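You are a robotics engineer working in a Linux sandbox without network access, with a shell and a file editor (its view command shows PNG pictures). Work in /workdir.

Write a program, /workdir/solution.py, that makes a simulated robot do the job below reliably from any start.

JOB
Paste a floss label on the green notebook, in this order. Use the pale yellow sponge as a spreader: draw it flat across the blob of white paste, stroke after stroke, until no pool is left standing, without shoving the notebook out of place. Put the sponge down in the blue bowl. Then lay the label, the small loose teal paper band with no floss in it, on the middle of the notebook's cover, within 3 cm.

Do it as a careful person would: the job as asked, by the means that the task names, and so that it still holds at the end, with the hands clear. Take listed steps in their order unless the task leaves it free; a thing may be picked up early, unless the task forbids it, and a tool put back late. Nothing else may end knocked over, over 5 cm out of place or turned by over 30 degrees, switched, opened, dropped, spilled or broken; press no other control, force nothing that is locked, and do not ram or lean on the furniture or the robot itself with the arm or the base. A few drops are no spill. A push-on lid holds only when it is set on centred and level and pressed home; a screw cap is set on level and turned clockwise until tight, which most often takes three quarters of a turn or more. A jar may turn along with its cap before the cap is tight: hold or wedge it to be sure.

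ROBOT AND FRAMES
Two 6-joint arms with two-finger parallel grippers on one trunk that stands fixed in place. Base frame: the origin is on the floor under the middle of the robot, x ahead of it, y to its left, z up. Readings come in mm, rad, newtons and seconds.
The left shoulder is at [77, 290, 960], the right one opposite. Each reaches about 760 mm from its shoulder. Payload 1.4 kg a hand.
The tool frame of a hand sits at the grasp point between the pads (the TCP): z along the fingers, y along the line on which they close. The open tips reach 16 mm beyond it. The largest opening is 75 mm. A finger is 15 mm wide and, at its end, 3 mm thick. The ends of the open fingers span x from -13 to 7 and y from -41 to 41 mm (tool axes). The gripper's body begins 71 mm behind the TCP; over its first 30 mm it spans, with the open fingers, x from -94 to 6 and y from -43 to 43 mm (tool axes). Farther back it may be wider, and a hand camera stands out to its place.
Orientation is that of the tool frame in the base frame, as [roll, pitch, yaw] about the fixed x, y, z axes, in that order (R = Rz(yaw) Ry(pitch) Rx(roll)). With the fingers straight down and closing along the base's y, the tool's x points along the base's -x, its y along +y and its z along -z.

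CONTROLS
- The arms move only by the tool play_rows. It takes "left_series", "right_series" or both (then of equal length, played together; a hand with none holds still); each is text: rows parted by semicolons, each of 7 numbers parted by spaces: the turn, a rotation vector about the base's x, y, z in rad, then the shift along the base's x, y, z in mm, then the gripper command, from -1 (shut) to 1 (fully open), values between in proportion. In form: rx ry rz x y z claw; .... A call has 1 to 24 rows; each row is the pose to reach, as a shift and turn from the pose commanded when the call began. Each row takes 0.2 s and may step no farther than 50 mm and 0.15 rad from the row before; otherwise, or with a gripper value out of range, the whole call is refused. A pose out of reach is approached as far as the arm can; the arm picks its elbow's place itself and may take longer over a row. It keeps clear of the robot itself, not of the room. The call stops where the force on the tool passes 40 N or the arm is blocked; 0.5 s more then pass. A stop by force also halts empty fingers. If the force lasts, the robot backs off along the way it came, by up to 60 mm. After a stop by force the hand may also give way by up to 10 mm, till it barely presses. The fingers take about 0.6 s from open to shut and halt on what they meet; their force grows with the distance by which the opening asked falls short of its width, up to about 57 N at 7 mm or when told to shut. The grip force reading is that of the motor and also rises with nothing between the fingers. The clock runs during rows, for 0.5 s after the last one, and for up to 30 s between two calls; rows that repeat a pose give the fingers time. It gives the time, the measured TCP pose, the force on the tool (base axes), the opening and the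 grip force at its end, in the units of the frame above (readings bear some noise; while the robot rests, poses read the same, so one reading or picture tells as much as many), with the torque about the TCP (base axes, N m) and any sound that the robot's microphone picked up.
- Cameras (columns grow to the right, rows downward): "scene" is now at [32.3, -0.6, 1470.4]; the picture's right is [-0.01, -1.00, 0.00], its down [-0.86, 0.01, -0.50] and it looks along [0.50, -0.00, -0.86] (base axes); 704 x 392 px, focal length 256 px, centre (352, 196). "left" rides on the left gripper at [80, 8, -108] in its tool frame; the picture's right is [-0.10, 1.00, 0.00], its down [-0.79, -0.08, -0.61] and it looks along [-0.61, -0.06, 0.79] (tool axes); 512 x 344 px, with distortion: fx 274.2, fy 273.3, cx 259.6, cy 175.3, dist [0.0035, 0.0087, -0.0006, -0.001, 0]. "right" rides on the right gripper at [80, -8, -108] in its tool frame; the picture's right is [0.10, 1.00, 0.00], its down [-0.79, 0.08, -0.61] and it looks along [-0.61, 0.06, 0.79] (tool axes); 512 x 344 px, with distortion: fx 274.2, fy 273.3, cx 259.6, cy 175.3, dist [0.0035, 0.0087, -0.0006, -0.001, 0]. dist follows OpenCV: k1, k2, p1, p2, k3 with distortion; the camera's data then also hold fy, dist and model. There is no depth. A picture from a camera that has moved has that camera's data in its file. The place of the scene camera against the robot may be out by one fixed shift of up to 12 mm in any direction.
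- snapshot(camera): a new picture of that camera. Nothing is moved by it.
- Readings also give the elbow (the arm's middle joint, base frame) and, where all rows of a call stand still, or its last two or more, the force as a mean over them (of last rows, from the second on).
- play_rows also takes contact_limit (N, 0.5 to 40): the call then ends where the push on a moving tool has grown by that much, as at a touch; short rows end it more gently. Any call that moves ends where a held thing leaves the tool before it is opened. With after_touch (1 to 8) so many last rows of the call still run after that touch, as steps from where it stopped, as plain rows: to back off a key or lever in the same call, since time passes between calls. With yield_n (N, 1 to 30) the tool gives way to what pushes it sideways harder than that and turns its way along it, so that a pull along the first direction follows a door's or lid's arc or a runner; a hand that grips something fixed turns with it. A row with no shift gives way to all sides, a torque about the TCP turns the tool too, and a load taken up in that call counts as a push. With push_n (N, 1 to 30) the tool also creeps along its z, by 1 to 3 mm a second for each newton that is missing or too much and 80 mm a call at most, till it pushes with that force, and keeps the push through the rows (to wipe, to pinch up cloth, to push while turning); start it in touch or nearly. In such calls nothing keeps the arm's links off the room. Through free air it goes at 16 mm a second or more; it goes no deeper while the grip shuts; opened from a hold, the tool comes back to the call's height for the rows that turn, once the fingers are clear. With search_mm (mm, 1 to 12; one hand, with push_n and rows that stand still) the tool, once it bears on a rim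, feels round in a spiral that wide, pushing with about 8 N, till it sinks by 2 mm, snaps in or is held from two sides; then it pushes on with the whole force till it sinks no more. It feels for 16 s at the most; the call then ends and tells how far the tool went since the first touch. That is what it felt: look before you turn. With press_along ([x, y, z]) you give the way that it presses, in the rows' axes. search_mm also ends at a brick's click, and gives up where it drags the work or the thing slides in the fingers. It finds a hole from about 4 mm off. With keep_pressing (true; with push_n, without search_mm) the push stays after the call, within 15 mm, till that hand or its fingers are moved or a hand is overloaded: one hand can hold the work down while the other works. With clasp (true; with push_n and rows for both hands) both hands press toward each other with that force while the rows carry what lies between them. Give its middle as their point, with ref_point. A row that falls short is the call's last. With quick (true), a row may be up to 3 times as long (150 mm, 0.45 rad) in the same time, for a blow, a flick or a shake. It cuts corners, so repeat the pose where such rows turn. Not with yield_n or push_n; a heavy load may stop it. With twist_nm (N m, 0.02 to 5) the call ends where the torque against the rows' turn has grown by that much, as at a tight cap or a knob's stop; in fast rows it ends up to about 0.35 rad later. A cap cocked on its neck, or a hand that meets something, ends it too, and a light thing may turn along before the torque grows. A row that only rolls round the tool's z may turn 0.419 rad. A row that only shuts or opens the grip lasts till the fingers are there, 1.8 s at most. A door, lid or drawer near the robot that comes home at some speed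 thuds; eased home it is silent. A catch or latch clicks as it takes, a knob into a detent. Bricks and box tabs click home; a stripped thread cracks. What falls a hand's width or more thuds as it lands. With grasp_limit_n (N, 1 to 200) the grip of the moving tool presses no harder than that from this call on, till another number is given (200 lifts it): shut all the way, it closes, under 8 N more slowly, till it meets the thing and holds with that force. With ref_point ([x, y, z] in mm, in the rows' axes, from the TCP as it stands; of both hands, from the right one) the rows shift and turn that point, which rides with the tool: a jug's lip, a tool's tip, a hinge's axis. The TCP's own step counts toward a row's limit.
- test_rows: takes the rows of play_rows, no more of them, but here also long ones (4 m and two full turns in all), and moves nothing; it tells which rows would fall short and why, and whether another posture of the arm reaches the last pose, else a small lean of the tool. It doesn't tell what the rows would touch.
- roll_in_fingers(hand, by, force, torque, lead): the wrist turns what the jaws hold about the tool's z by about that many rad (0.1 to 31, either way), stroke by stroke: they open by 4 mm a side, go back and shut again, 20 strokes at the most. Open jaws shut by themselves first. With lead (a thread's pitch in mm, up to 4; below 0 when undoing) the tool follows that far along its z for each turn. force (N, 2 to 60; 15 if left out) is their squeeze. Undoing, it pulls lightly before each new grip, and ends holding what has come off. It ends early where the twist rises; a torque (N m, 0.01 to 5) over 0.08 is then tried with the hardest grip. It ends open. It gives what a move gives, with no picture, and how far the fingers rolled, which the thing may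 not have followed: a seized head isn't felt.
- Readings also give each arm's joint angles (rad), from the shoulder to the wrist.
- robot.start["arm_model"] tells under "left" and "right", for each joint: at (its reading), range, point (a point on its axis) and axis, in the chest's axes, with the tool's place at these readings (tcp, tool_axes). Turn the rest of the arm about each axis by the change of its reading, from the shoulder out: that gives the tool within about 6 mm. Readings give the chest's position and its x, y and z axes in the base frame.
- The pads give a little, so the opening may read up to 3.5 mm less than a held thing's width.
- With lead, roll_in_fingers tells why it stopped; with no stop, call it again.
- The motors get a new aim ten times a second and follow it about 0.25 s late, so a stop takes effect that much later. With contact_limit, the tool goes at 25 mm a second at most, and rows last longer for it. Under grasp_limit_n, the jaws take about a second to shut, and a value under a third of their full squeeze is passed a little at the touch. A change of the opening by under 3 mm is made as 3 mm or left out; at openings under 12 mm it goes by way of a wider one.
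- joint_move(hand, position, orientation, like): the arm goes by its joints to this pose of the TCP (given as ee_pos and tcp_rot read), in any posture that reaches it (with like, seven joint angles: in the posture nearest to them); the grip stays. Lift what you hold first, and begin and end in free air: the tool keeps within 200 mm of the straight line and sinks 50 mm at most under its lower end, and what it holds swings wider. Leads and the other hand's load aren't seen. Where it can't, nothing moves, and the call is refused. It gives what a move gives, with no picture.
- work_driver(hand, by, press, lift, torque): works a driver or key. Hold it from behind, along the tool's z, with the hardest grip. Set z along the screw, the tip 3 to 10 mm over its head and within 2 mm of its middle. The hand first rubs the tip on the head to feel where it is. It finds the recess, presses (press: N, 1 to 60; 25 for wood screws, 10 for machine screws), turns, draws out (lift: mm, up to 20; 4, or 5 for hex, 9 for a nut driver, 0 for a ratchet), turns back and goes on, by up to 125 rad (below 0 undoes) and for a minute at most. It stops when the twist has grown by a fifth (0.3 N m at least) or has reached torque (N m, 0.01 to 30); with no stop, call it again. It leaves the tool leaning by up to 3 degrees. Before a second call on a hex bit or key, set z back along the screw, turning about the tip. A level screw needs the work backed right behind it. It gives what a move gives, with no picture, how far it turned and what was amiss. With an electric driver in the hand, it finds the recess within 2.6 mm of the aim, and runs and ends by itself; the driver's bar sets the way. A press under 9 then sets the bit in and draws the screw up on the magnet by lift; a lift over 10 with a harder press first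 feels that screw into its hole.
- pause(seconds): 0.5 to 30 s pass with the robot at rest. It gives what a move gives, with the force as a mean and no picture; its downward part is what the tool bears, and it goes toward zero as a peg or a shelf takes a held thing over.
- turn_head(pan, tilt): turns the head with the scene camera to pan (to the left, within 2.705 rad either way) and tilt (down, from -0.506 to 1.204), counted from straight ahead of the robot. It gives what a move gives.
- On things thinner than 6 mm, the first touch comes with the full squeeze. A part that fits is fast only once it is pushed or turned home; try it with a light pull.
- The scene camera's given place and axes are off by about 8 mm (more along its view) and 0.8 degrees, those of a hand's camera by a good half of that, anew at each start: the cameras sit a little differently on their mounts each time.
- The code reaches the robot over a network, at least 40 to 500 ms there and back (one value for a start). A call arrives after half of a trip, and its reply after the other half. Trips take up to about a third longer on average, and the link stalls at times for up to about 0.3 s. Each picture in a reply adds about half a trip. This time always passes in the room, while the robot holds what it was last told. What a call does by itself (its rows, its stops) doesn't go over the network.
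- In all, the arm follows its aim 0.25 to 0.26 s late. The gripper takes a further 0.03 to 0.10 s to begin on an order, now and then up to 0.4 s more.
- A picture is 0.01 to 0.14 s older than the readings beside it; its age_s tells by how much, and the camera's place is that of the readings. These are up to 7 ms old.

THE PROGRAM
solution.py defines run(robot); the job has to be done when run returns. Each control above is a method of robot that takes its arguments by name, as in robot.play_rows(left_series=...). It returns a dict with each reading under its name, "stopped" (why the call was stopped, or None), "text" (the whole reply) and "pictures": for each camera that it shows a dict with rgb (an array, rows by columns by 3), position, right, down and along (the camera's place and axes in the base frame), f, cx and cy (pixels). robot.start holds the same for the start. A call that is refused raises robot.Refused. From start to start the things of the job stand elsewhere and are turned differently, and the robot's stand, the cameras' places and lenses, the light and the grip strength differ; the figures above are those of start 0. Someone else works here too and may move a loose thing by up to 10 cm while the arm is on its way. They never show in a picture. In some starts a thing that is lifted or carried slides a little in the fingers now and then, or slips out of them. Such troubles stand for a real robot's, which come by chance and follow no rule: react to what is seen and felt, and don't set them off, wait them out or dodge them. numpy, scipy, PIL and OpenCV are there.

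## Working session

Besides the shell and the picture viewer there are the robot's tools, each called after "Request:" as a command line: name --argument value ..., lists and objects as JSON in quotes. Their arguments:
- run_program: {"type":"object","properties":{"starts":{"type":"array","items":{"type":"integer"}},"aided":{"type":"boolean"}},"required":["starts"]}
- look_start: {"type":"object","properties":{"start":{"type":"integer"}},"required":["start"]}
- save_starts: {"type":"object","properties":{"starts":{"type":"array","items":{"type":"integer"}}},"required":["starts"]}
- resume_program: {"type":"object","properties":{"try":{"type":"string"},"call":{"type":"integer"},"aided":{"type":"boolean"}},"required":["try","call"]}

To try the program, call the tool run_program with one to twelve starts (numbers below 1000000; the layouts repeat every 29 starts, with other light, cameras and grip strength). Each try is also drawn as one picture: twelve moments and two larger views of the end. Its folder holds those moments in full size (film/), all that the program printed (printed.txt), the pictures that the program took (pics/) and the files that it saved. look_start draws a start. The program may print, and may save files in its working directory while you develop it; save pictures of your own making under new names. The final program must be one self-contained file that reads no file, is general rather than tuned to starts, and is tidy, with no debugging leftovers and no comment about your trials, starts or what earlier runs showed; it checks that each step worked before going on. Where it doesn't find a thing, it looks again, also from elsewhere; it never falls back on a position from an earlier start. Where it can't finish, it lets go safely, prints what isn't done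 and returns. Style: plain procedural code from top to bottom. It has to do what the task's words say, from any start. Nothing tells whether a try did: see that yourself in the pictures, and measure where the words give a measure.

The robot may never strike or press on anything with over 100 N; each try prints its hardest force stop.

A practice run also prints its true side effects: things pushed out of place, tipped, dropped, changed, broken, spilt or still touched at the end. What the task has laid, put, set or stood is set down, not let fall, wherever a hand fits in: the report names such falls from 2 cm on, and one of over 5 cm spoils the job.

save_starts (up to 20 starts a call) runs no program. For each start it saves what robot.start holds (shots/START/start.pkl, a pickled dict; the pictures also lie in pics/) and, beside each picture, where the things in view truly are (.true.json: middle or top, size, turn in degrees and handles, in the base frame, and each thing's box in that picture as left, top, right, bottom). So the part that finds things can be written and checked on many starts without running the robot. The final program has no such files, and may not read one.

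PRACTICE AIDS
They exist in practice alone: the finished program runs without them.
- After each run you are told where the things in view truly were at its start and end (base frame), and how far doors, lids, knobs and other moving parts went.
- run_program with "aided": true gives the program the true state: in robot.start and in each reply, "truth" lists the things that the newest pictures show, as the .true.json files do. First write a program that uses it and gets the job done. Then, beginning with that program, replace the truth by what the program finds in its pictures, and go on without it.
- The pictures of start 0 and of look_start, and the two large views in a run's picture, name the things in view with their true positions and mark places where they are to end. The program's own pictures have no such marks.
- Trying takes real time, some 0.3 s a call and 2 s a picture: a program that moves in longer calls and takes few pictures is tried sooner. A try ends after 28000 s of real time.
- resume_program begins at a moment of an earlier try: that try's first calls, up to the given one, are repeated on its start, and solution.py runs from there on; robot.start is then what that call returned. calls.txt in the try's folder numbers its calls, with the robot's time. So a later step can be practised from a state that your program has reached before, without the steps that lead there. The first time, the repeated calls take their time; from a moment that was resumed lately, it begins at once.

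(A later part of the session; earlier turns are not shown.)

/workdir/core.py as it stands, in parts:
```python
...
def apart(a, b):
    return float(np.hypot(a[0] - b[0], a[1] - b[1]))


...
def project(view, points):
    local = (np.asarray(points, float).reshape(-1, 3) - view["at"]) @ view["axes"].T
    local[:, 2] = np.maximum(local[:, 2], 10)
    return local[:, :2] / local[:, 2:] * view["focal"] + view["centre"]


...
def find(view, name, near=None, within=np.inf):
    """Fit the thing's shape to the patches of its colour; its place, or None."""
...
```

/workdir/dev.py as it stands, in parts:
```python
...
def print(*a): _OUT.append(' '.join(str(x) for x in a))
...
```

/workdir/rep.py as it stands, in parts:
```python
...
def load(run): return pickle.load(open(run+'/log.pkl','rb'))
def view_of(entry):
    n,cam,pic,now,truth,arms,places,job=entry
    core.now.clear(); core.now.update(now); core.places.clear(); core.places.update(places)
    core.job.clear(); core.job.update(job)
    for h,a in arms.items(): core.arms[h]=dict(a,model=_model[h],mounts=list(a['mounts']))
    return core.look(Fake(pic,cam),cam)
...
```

View /tmp/a.png

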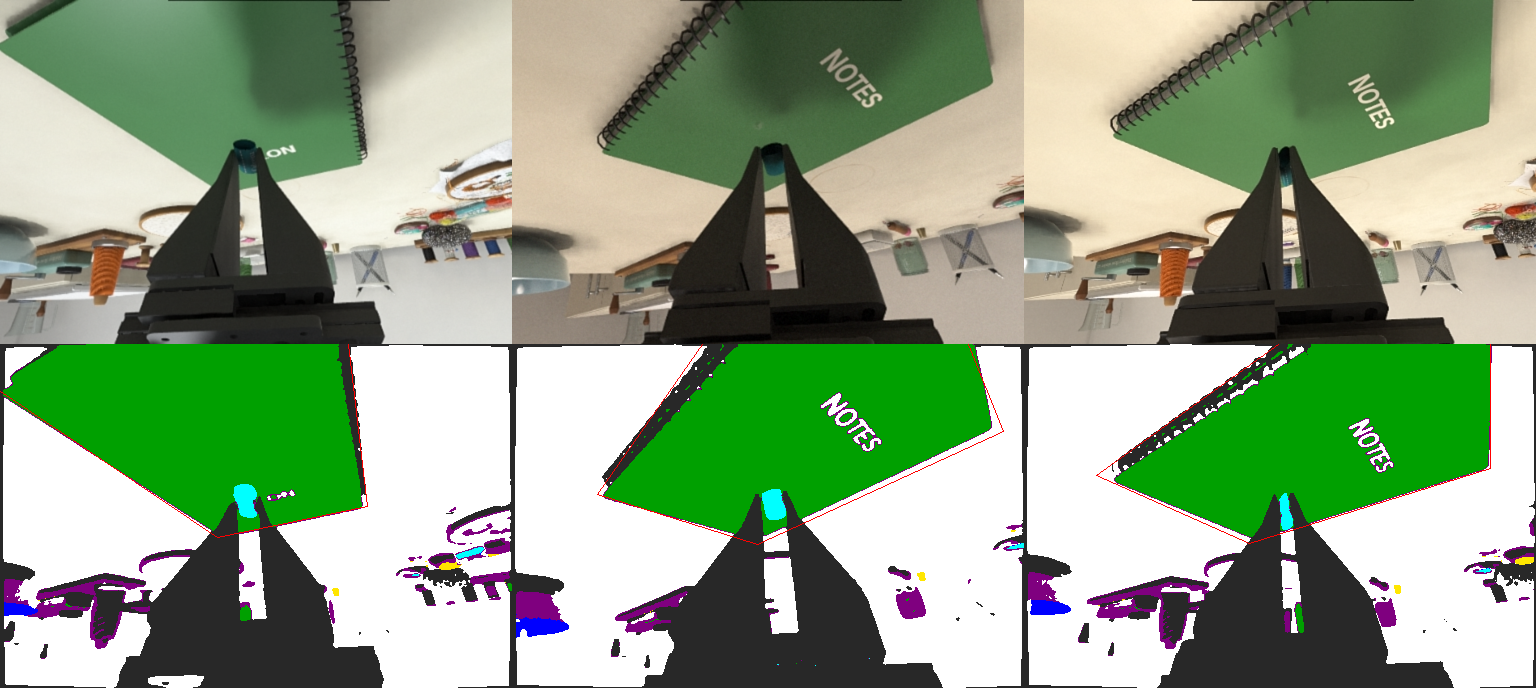

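```bash
cd /workdir; python3 - <<'EOF'
import rep, core, numpy as np, glob
for s in (7,8,10):
    L=rep.load(f'runs/012_start{s}')
    print(s,[(i,e[1][0],e[4]['bowl']['centre'][:2]) for i,e in enumerate(L) if 'bowl' in e[4]])
EOF
for s in 7 8 10; do grep "^choose_grasp right\|^set_down right\|^take sponge\|find bowl \[" runs/012_start$s/trace.txt | cut -c1-100; done
```

```text
7 [(0, 's', [467.0, -386.0]), (1, 'r', [467.0, -386.0]), (2, 'r', [467.0, -386.0]), (3, 'r', [467.0, -386.0]), (4, 'r', [467.0, -386.0]), (5, 'r', [467.0, -386.0]), (6, 'r', [467.0, -386.0]), (10, 'r', [467.0, -386.0]), (11, 's', [468.0, -383.0]), (12, 's', [468.0, -383.0]), (13, 'l', [468.0, -383.0]), (14, 'l', [468.0, -383.0]), (15, 'l', [468.0, -383.0]), (16, 's', [468.0, -383.0]), (17, 'l', [468.0, -383.0]), (18, 'l', [468.0, -383.0]), (19, 'l', [468.0, -383.0]), (20, 'l', [468.0, -383.0]), (21, 'l', [468.0, -383.0]), (22, 's', [468.0, -383.0])]
8 [(0, 's', [362.0, -363.0]), (1, 'r', [362.0, -363.0]), (2, 'r', [362.0, -363.0]), (3, 'r', [362.0, -363.0]), (4, 'r', [362.0, -363.0]), (5, 'r', [362.0, -363.0]), (6, 'r', [362.0, -363.0]), (7, 'r', [362.0, -363.0]), (8, 'r', [362.0, -363.0]), (9, 'r', [362.0, -363.0]), (10, 'r', [362.0, -363.0]), (11, 's', [362.0, -365.0]), (12, 's', [362.0, -365.0]), (13, 'l', [362.0, -365.0]), (14, 'l', [362.0, -365.0]), (15, 'l', [362.0, -365.0]), (16, 's', [362.0, -365.0]), (17, 'l', [362.0, -365.0]), (18, 'l', [362.0, -365.0]), (19, 'l', [362.0, -365.0]), (20, 'l', [362.0, -365.0]), (21, 'l', [362.0, -365.0]), (22, 's', [362.0, -365.0])]
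10 [(0, 's', [354.0, -407.0]), (1, 'r', [354.0, -407.0]), (2, 'r', [354.0, -407.0]), (3, 'r', [354.0, -407.0]), (4, 'r', [354.0, -407.0]), (5, 'r', [354.0, -407.0]), (6, 'r', [354.0, -407.0]), (7, 'r', [354.0, -407.0]), (8, 's', [354.0, -407.0]), (9, 'r', [354.0, -407.0]), (10, 'r', [354.0, -407.0]), (11, 'r', [354.0, -407.0]), (12, 'r', [354.0, -407.0]), (13, 'r', [354.0, -407.0]), (14, 'r', [354.0, -407.0]), (15, 'r', [354.0, -407.0]), (16, 's', [359.0, -409.0]), (17, 's', [359.0, -409.0]), (18, 'l', [359.0, -409.0]), (19, 'l', [359.0, -409.0]), (20, 'l', [359.0, -409.0]), (21, 'l', [359.0, -409.0]), (22, 'l', [359.0, -409.0]), (23, 's', [359.0, -409.0])]
choose_grasp right [413 -119 1.46] [0.21 0.38 0.56 0.73] -> (1.46, 0.21) 
take sponge [0.21 0.38 0.56 0.73] -> True  lift 0.6 mounts ([-0.31 -0.26 -4.11], [0.12 -1.44 -4.94],
set_down right [408 -129] 760.00 0.46 -> True 
choose_grasp right [408 -129 0.46] (0.61) -> (0.46, 0.61) 
take sponge (0.61) -> True  lift 6.8 mounts ([-0.31 -0.26 -4.11], [0.12 -1.44 -4.94], [-0.17 -1.24 -
find bowl [459 -389 0.80] 200 -> [468 -389 1.71]  err [0.56 -2.95] z788
set_down right [468 -389 1.71] 768.00 -0.21 -> True 
choose_grasp right [382 -103 -0.16] [0.21 0.38 0.56 0.73] -> (-0.16, 0.21) 
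take sponge [0.21 0.38 0.56 0.73] -> True  lift 0.2 mounts ([2.18 -1.30 -9]) offset [-19 -3.27]
set_down right [378 -112] 760.00 0.53 -> True 
choose_grasp right [378 -112 0.53] (0.61) -> (0.53, 0.61) 
take sponge (0.61) -> True  lift 0.5 mounts ([2.18 -1.30 -9]) offset [-19 -3.27]
find bowl [347 -372 0.71] 200 -> [359 -365 2.42]  err [-2.91 -1.78] z788
set_down right [359 -365 2.42] 768.00 -0.21 -> True 
choose_grasp right [347 -224 2.67] [0.21 0.38 0.56 0.73] -> (-0.48, 0.21) 
take sponge [0.21 0.38 0.56 0.73] -> True  lift -1.6 mounts ([4.04 2.44 -0.55], [4.20 1.92 -0.44]) o
set_down right [348 -218] 760.00 0.28 -> True 
choose_grasp right [348 -218 0.28] (0.61) -> (0.28, 0.61) 
take sponge (0.61) -> True  lift -5.4 mounts ([4.04 2.44 -0.55], [4.20 1.92 -0.44]) offset [10 -11]
set_down right [347 -219 0.29] 760.00 0.28 -> True 
choose_grasp right [349 -223 0.30] (0.61) -> (0.30, 0.61) 
take sponge (0.61) -> True  lift -5.8 mounts ([4.04 2.44 -0.55], [4.20 1.92 -0.44], [4.04 1.93 0.00]
find bowl [353 -409 3.02] 200 -> [353 -408 0.29]  err [-0.65 -0.63] z788
set_down right [353 -408 0.29] 768.00 -0.35 -> True 
```

View /workdir/runs/012_start10/film.png

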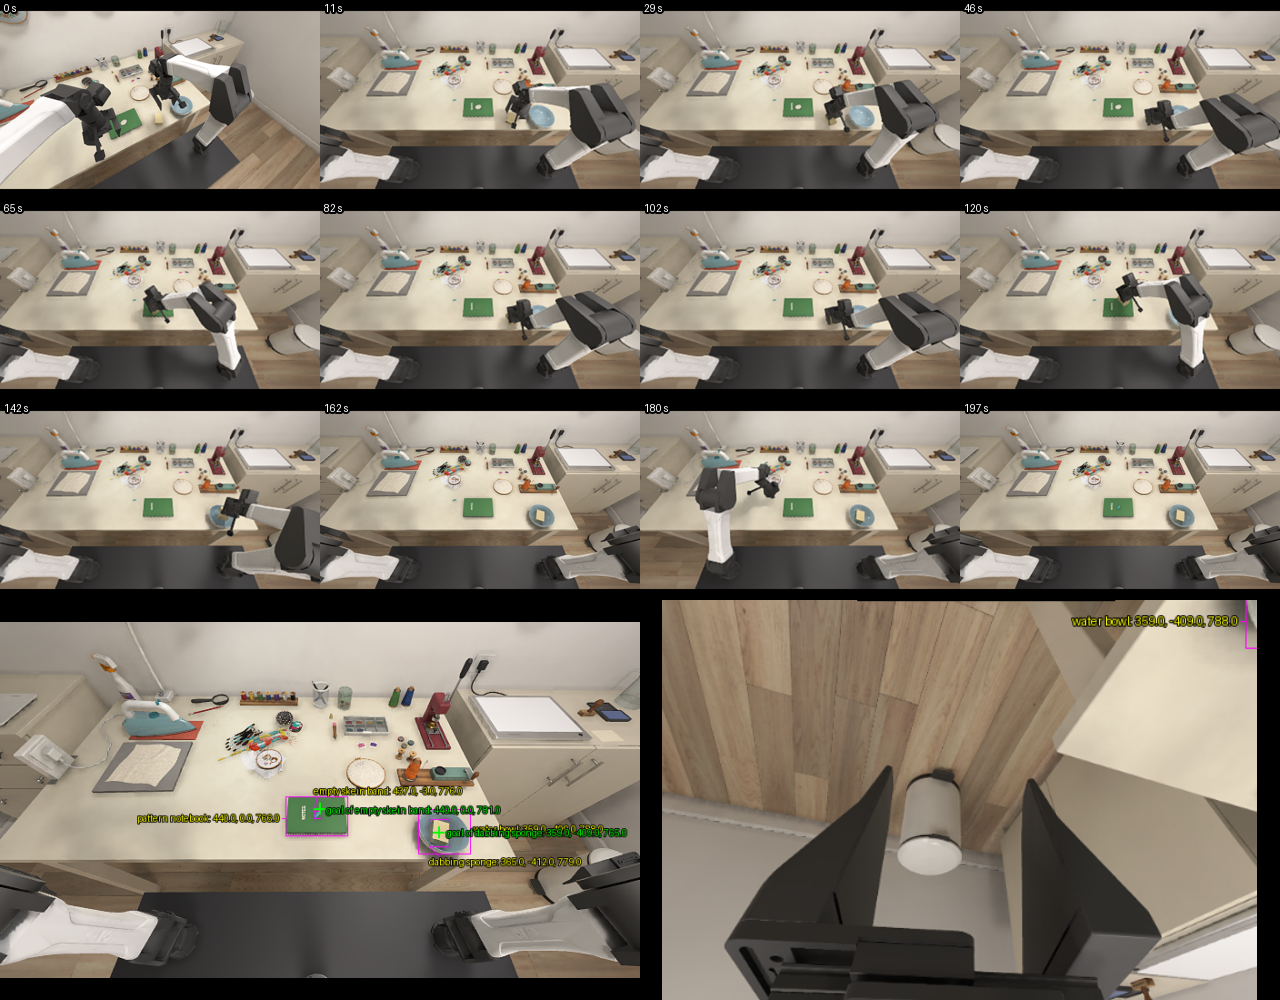

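```bash
cd /workdir; cat > jumps.py <<'EOF'
import rep, core, numpy as np, sys
for run in sys.argv[1:]:
    L=rep.load(run); last={}; out=[]
    for i,e in enumerate(L):
        for n,t in e[4].items():
            c=t['centre']
            if n in last and core.apart(c,last[n])>(15 if n in core.HAND else 3): out.append('%d:%s%s->%s'%(i,n[0],np.int32(last[n][:2]),np.int32(c)))
            last[n]=c
    print(run[5:],' '.join(out).replace('  ',' '))
EOF
python3 jumps.py runs/012_start{1,2,3,4,5,6,7,8,9,10} | cut -c1-400
cat > paste2.py <<'EOF'
import rep, core, numpy as np, cv2, sys
from PIL import Image, ImageDraw
rows=[]
for run in sys.argv[1:]:
    L=rep.load(run); row=[]
    for i,e in enumerate(L):
        if e[1]!='right' or not e[5][e[1]]['load'] or 'notebook' not in e[6]: continue
        if core.apart(np.array(e[3][e[1]+'_ee_pos']),e[6]['notebook'])>100: continue
        v=rep.view_of(e); p=core.find(v,'notebook')
        if p is None: continue
        pic=e[2]; K=np.array([[pic['f'],0,pic['cx']],[0,pic['fy'],pic['cy']],[0,0,1]])
        rgb=cv2.undistort(np.ascontiguousarray(pic['rgb'],np.uint8),K,np.array(pic['dist'],float))
        logs=np.log(cv2.GaussianBlur(rgb.astype(np.float32),(0,0),0.8)+8); red=logs[...,0]-logs[...,1]
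        g=np.moveaxis(np.mgrid[45:-45:-1,45:-45:-1],0,2)+p[:2]
        px=core.project(v,np.dstack([g,np.full(g.shape[:2],774.)])).astype(np.float32).reshape(g.shape)
        r=cv2.GaussianBlur(cv2.remap(red,px,None,cv2.INTER_LINEAR,borderMode=cv2.BORDER_REPLICATE),(0,0),0.8)
        th=cv2.morphologyEx(r,cv2.MORPH_TOPHAT,np.ones((15,15)))
        im=cv2.applyColorMap(np.uint8(np.clip(th/0.25,0,1)*255),cv2.COLORMAP_JET)[...,::-1]
        im=Image.fromarray(im).resize((180,180)); d=np.linalg.norm(g-p[:2],axis=2)<22
        ImageDraw.Draw(im).text((2,2),run[9:]+' %d  %.2f'%(i,th[d].max()),fill=(255,255,255)); row.append(np.array(im))
    rows.append(row[:5])
n=max(len(r) for r in rows)
Image.fromarray(np.hstack([np.vstack(r+[np.zeros((180,180,3),np.uint8)]*(n-len(r))) for r in rows])).save('/tmp/a.png')
EOF
python3 paste2.py runs/012_start{1,2,3,4,5,6,7,8,9,10}
```

```text
012_start1 4:s[ 432 -203]->[491 54 833] 9:s[493 65]->[ 484 -391 863] 10:s[ 484 -391]->[ 520 -402 779] 16:l[432 453]->[479 74 809]
012_start2 4:s[ 412 -122]->[ 455 -122 774] 9:s[ 455 -122]->[553 57 834] 14:s[550 75]->[ 570 -386 865] 15:s[ 570 -386]->[ 597 -387 780] 21:l[419 325]->[527 59 811] 22:l[527 59]->[538 48 776]
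012_start3 6:s[ 465 -178]->[492 14 833] 10:s[484  9]->[ 481 -428 861] 11:s[ 481 -428]->[ 501 -440 779] 16:l[503 347]->[460  2 807] 17:l[460  2]->[475 -12 776]
012_start4 4:s[394 -89]->[448 98 833] 8:s[446 107]->[ 379 -328 861] 9:s[ 379 -328]->[ 406 -324 779] 14:l[531 306]->[419 98 809] 15:l[419 98]->[438 88 776]
012_start5 4:s[ 380 -185]->[475  9 834] 8:s[475 18]->[ 427 -373 855] 9:s[ 427 -373]->[ 452 -374 779] 14:l[381 227]->[455 16 803] 15:l[455 16]->[468  3 776]
012_start6 5:s[ 498 -110]->[545 51 834] 9:s[554 59]->[ 422 -312 858] 10:s[ 422 -312]->[ 456 -323 779] 21:l[408 223]->[520 47 808] 22:l[520 47]->[411 231 763] 27:l[411 231]->[518 49 808] 28:l[518 49]->[539 50 776]
012_start7 6:s[ 412 -134]->[448 57 833] 7:s[448 57]->[449 77 832] 10:s[450 76]->[ 443 -383 860] 11:s[ 443 -383]->[ 475 -385 779] 11:b[ 467 -386]->[ 468 -383 788] 16:l[406 193]->[418 135 776] 20:l[418 135]->[426 59 805] 21:l[426 59]->[442 49 776]
012_start8 6:s[ 373 -115]->[451 62 831] 10:s[455 58]->[ 337 -370 862] 11:s[ 337 -370]->[ 369 -367 779] 16:l[304 411]->[388 194 763] 20:l[388 194]->[426 48 806] 21:l[426 48]->[438 34 776]
012_start9 4:s[ 367 -119]->[ 386 -122 774] 6:s[ 386 -122]->[487 56 832] 10:s[499 61]->[ 416 -380 859] 11:s[ 416 -380]->[ 435 -389 779] 16:l[465 315]->[481 74 808] 17:l[481 74]->[488 47 776]
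012_start10 6:s[ 349 -217]->[435  2 830] 8:s[443 -4]->[ 352 -218 774] 12:s[ 352 -218]->[440  2 833] 15:s[449 -3]->[ 331 -407 857] 16:s[ 331 -407]->[ 365 -412 779] 16:b[ 354 -407]->[ 359 -409 788] 21:l[504 179]->[427  5 814]
```

View /tmp/a.png

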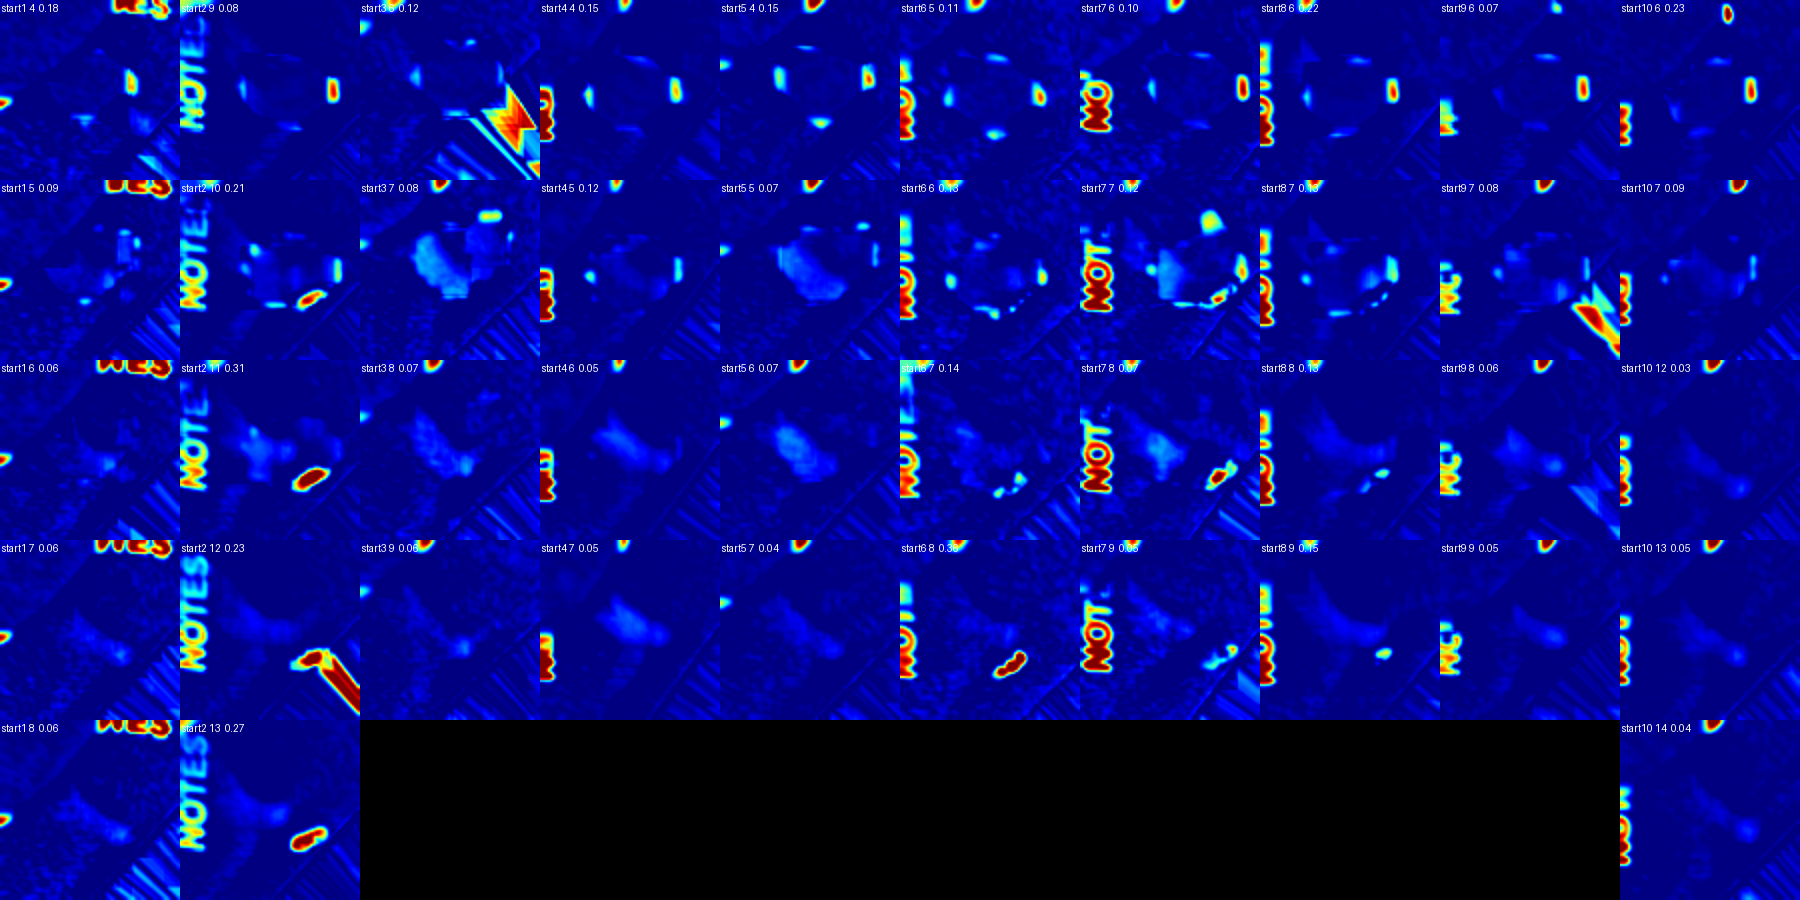

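```bash
cd /workdir; for s in 2 6 7; do echo == $s; grep -n "take sponge" runs/012_start$s/trace.txt | tail -1 | cut -d: -f1 | while read n; do sed -n "$((n-18)),$((n))p" runs/012_start$s/trace.txt | grep -v "^find\|^touch" | cut -c1-110; done; grep -B1 "^touch_down right" runs/012_start$s/trace.txt | grep play | cut -c1-90 | tail -5; done; grep -h STOPPED runs/012_start6/trace.txt | cut -c70-
```

```text
== 2
      move right [453 -115 828] [R] -> True  err [-1.80 0.50 -1.70]
  #39 snap7 right
    #40 play t50 [453.1, -112.9, 815.7] F[-1.1, -1.2, 1.1] gap 71.8/0.2  
      move right [454 -112 818] [R] -> True  err [-1.10 -0.60 -2.50]
    #41 play t51 [452.6, -112.7, 785.3] F[0.1, 0.0, 3.9] gap 71.8/0.1  
      move right [454 -112 785] [R] -> True  err [-1.60 -0.40 0.10]
    #42 play t52 [452.5, -112.6, 785.0] F[-2.4, -1.0, 6.2] gap 71.8/0.1  
    #43 play t53 [452.5, -113.1, 784.7] F[-3.2, -2.0, 9.0] gap 71.5/0.0  
    #44 play t54 [452.5, -113.0, 784.3] F[-6.0, -4.3, 12.1] gap 71.5/0.0  
  #45 snap8 right
    #46 play t56 [438.5, -121.2, 786.3] F[1.9, 1.4, -2.8] gap 71.8/0.1  
      move right [442 -118 792] [R] -> True  err [-3.50 -2.80 -6.00]
    #47 play t59 [439.3, -120.7, 789.7] F[1.6, 0.9, 0.9] gap 37.4/4.4  
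    #48 play t61 [440.3, -120.2, 825.6] F[2.9, 1.3, -2.2] gap 37.4/3.9  
      move right [439 -121 825] [R] -> True  err [1.00 0.50 0.90]
take sponge (0.70) -> True  lift 7.5 mounts ([1.30 1.20 -3.15]) offset [-29 -4.27]
    #57 play t72 [567.6, 27.1, 801.0] F[-0.6, -0.8, 2.6] gap 37.4/4.4  
    #66 play t84 [503.8, 112.3, 803.2] F[-0.4, 0.4, 2.9] gap 33.1/4.8  
    #76 play t99 [567.1, 26.5, 802.0] F[-3.3, -1.7, 2.8] gap 33.1/5.4  
    #85 play t112 [507.6, 102.3, 803.7] F[-0.9, -1.5, 2.8] gap 33.1/4.3  
    #101 play t135 [587.5, -387.5, 791.0] F[-1.3, 0.1, 6.2] gap 33.1/5.0  
== 6
      move right [497 -100 827] [R] -> True  err [-3.20 -1.90 -5.40]
  #11 snap3 right
    #12 play t13 [500.9, -99.3, 818.8] F[-6.8, -3.4, 1.2] gap 72.0/0.1  
      move right [500 -99 817] [R] -> True  err [0.80 -0.20 1.70]
    #13 play t14 [499.7, -99.0, 784.2] F[0.0, 0.3, 3.7] gap 72.0/0.0  
      move right [500 -99 784] [R] -> True  err [-0.40 0.10 0.10]
    #14 play t15 [499.6, -98.9, 783.8] F[-1.0, -2.1, 4.4] gap 72.0/0.0  
    #15 play t16 [499.5, -98.9, 783.5] F[-1.9, -1.4, 6.4] gap 72.0/0.1  
    #16 play t18 [499.5, -98.9, 783.3] F[-2.4, -1.0, 7.8] gap 72.0/0.2  
  #17 snap4 right
    #18 play t19 [484.5, -104.6, 785.6] F[3.4, 1.3, -2.0] gap 72.0/0.0  
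      move right [487 -102 791] [R] -> True  err [-2.50 -2.20 -5.70]
    #19 play t22 [484.4, -103.5, 788.3] F[1.5, 0.8, -0.5] gap 37.5/3.5  
    #20 play t24 [484.5, -103.1, 824.1] F[5.0, 2.2, -2.2] gap 37.5/4.0  
      move right [484 -104 823] [R] -> True  err [0.10 0.40 0.80]
take sponge (0.61) -> True  lift 6.2 mounts ([5.59 -2.38 -6.97], [5.69 -2.32 -7], [6.45 -2.67 -7]) offset [-0.
    #16 play t18 [499.5, -98.9, 783.3] F[-2.4, -1.0, 7.8] gap 72.0/0.2  
    #28 play t32 [568.0, 21.5, 800.8] F[0.5, -0.9, 3.8] gap 37.5/3.7  
    #38 play t46 [512.0, 98.0, 800.8] F[-3.0, -1.9, 4.5] gap 37.5/4.5  
    #48 play t60 [568.1, 22.4, 800.6] F[-1.1, -0.4, 2.7] gap 37.5/3.9  
    #65 play t83 [446.4, -323.4, 786.3] F[-3.1, -0.3, 8.9] gap 34.2/4.9  
== 7
      move right [406 -130 828] [R] -> True  err [-0.60 -0.80 -0.30]
  #32 snap4 right
    #33 play t41 [412.5, -129.1, 816.6] F[-4.5, -0.9, 1.0] gap 72.5/0.1  
      move right [413 -129 818] [R] -> True  err [-0.40 -0.00 -1.10]
    #34 play t43 [411.7, -130.1, 785.1] F[-2.8, -1.7, 6.7] gap 72.2/0.0  
      move right [413 -129 785] [R] -> True  err [-1.20 -1.00 0.40]
    #35 play t44 [411.6, -130.0, 784.8] F[-3.7, -2.0, 8.0] gap 72.2/0.1  
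    #36 play t45 [411.2, -129.5, 784.3] F[-3.0, -1.4, 11.7] gap 72.2/0.1  
    #37 play t46 [411.1, -129.3, 783.9] F[-4.6, -4.5, 13.7] gap 72.2/0.0  
  #38 snap5 right
    #39 play t47 [396.2, -137.2, 786.8] F[3.1, 1.6, -2.2] gap 72.5/0.1  
      move right [401 -134 792] [R] -> True  err [-5.10 -3.60 -5.10]
    #40 play t50 [397.7, -136.8, 789.2] F[0.7, -0.8, 0.4] gap 38.8/3.8  
    #41 play t52 [398.0, -137.8, 824.7] F[-0.2, 0.0, -2.2] gap 35.3/4.2  
      move right [398 -137 824] [R] -> True  err [0.30 -1.00 0.50]
take sponge (0.61) -> True  lift 6.8 mounts ([-0.31 -0.26 -4.11], [0.12 -1.44 -4.94], [-0.17 -1.24 -4.90]) off
    #37 play t46 [411.1, -129.3, 783.9] F[-4.6, -4.5, 13.7] gap 72.2/0.0  
    #49 play t60 [467.8, 30.2, 801.2] F[-1.0, -0.6, 3.8] gap 35.3/4.4  
    #60 play t75 [401.3, 97.3, 800.3] F[-0.5, -2.7, 4.9] gap 35.3/4.7  
    #70 play t88 [468.3, 28.0, 801.1] F[0.2, 0.1, 4.2] gap 35.3/4.6  
    #86 play t110 [466.5, -389.5, 789.1] F[-1.2, -0.2, 6.7] gap 35.3/4.6  
3 STOPPED stopped in row 2 (left hand): the held thing left the tool; the commanded pose is now the measured one 
```

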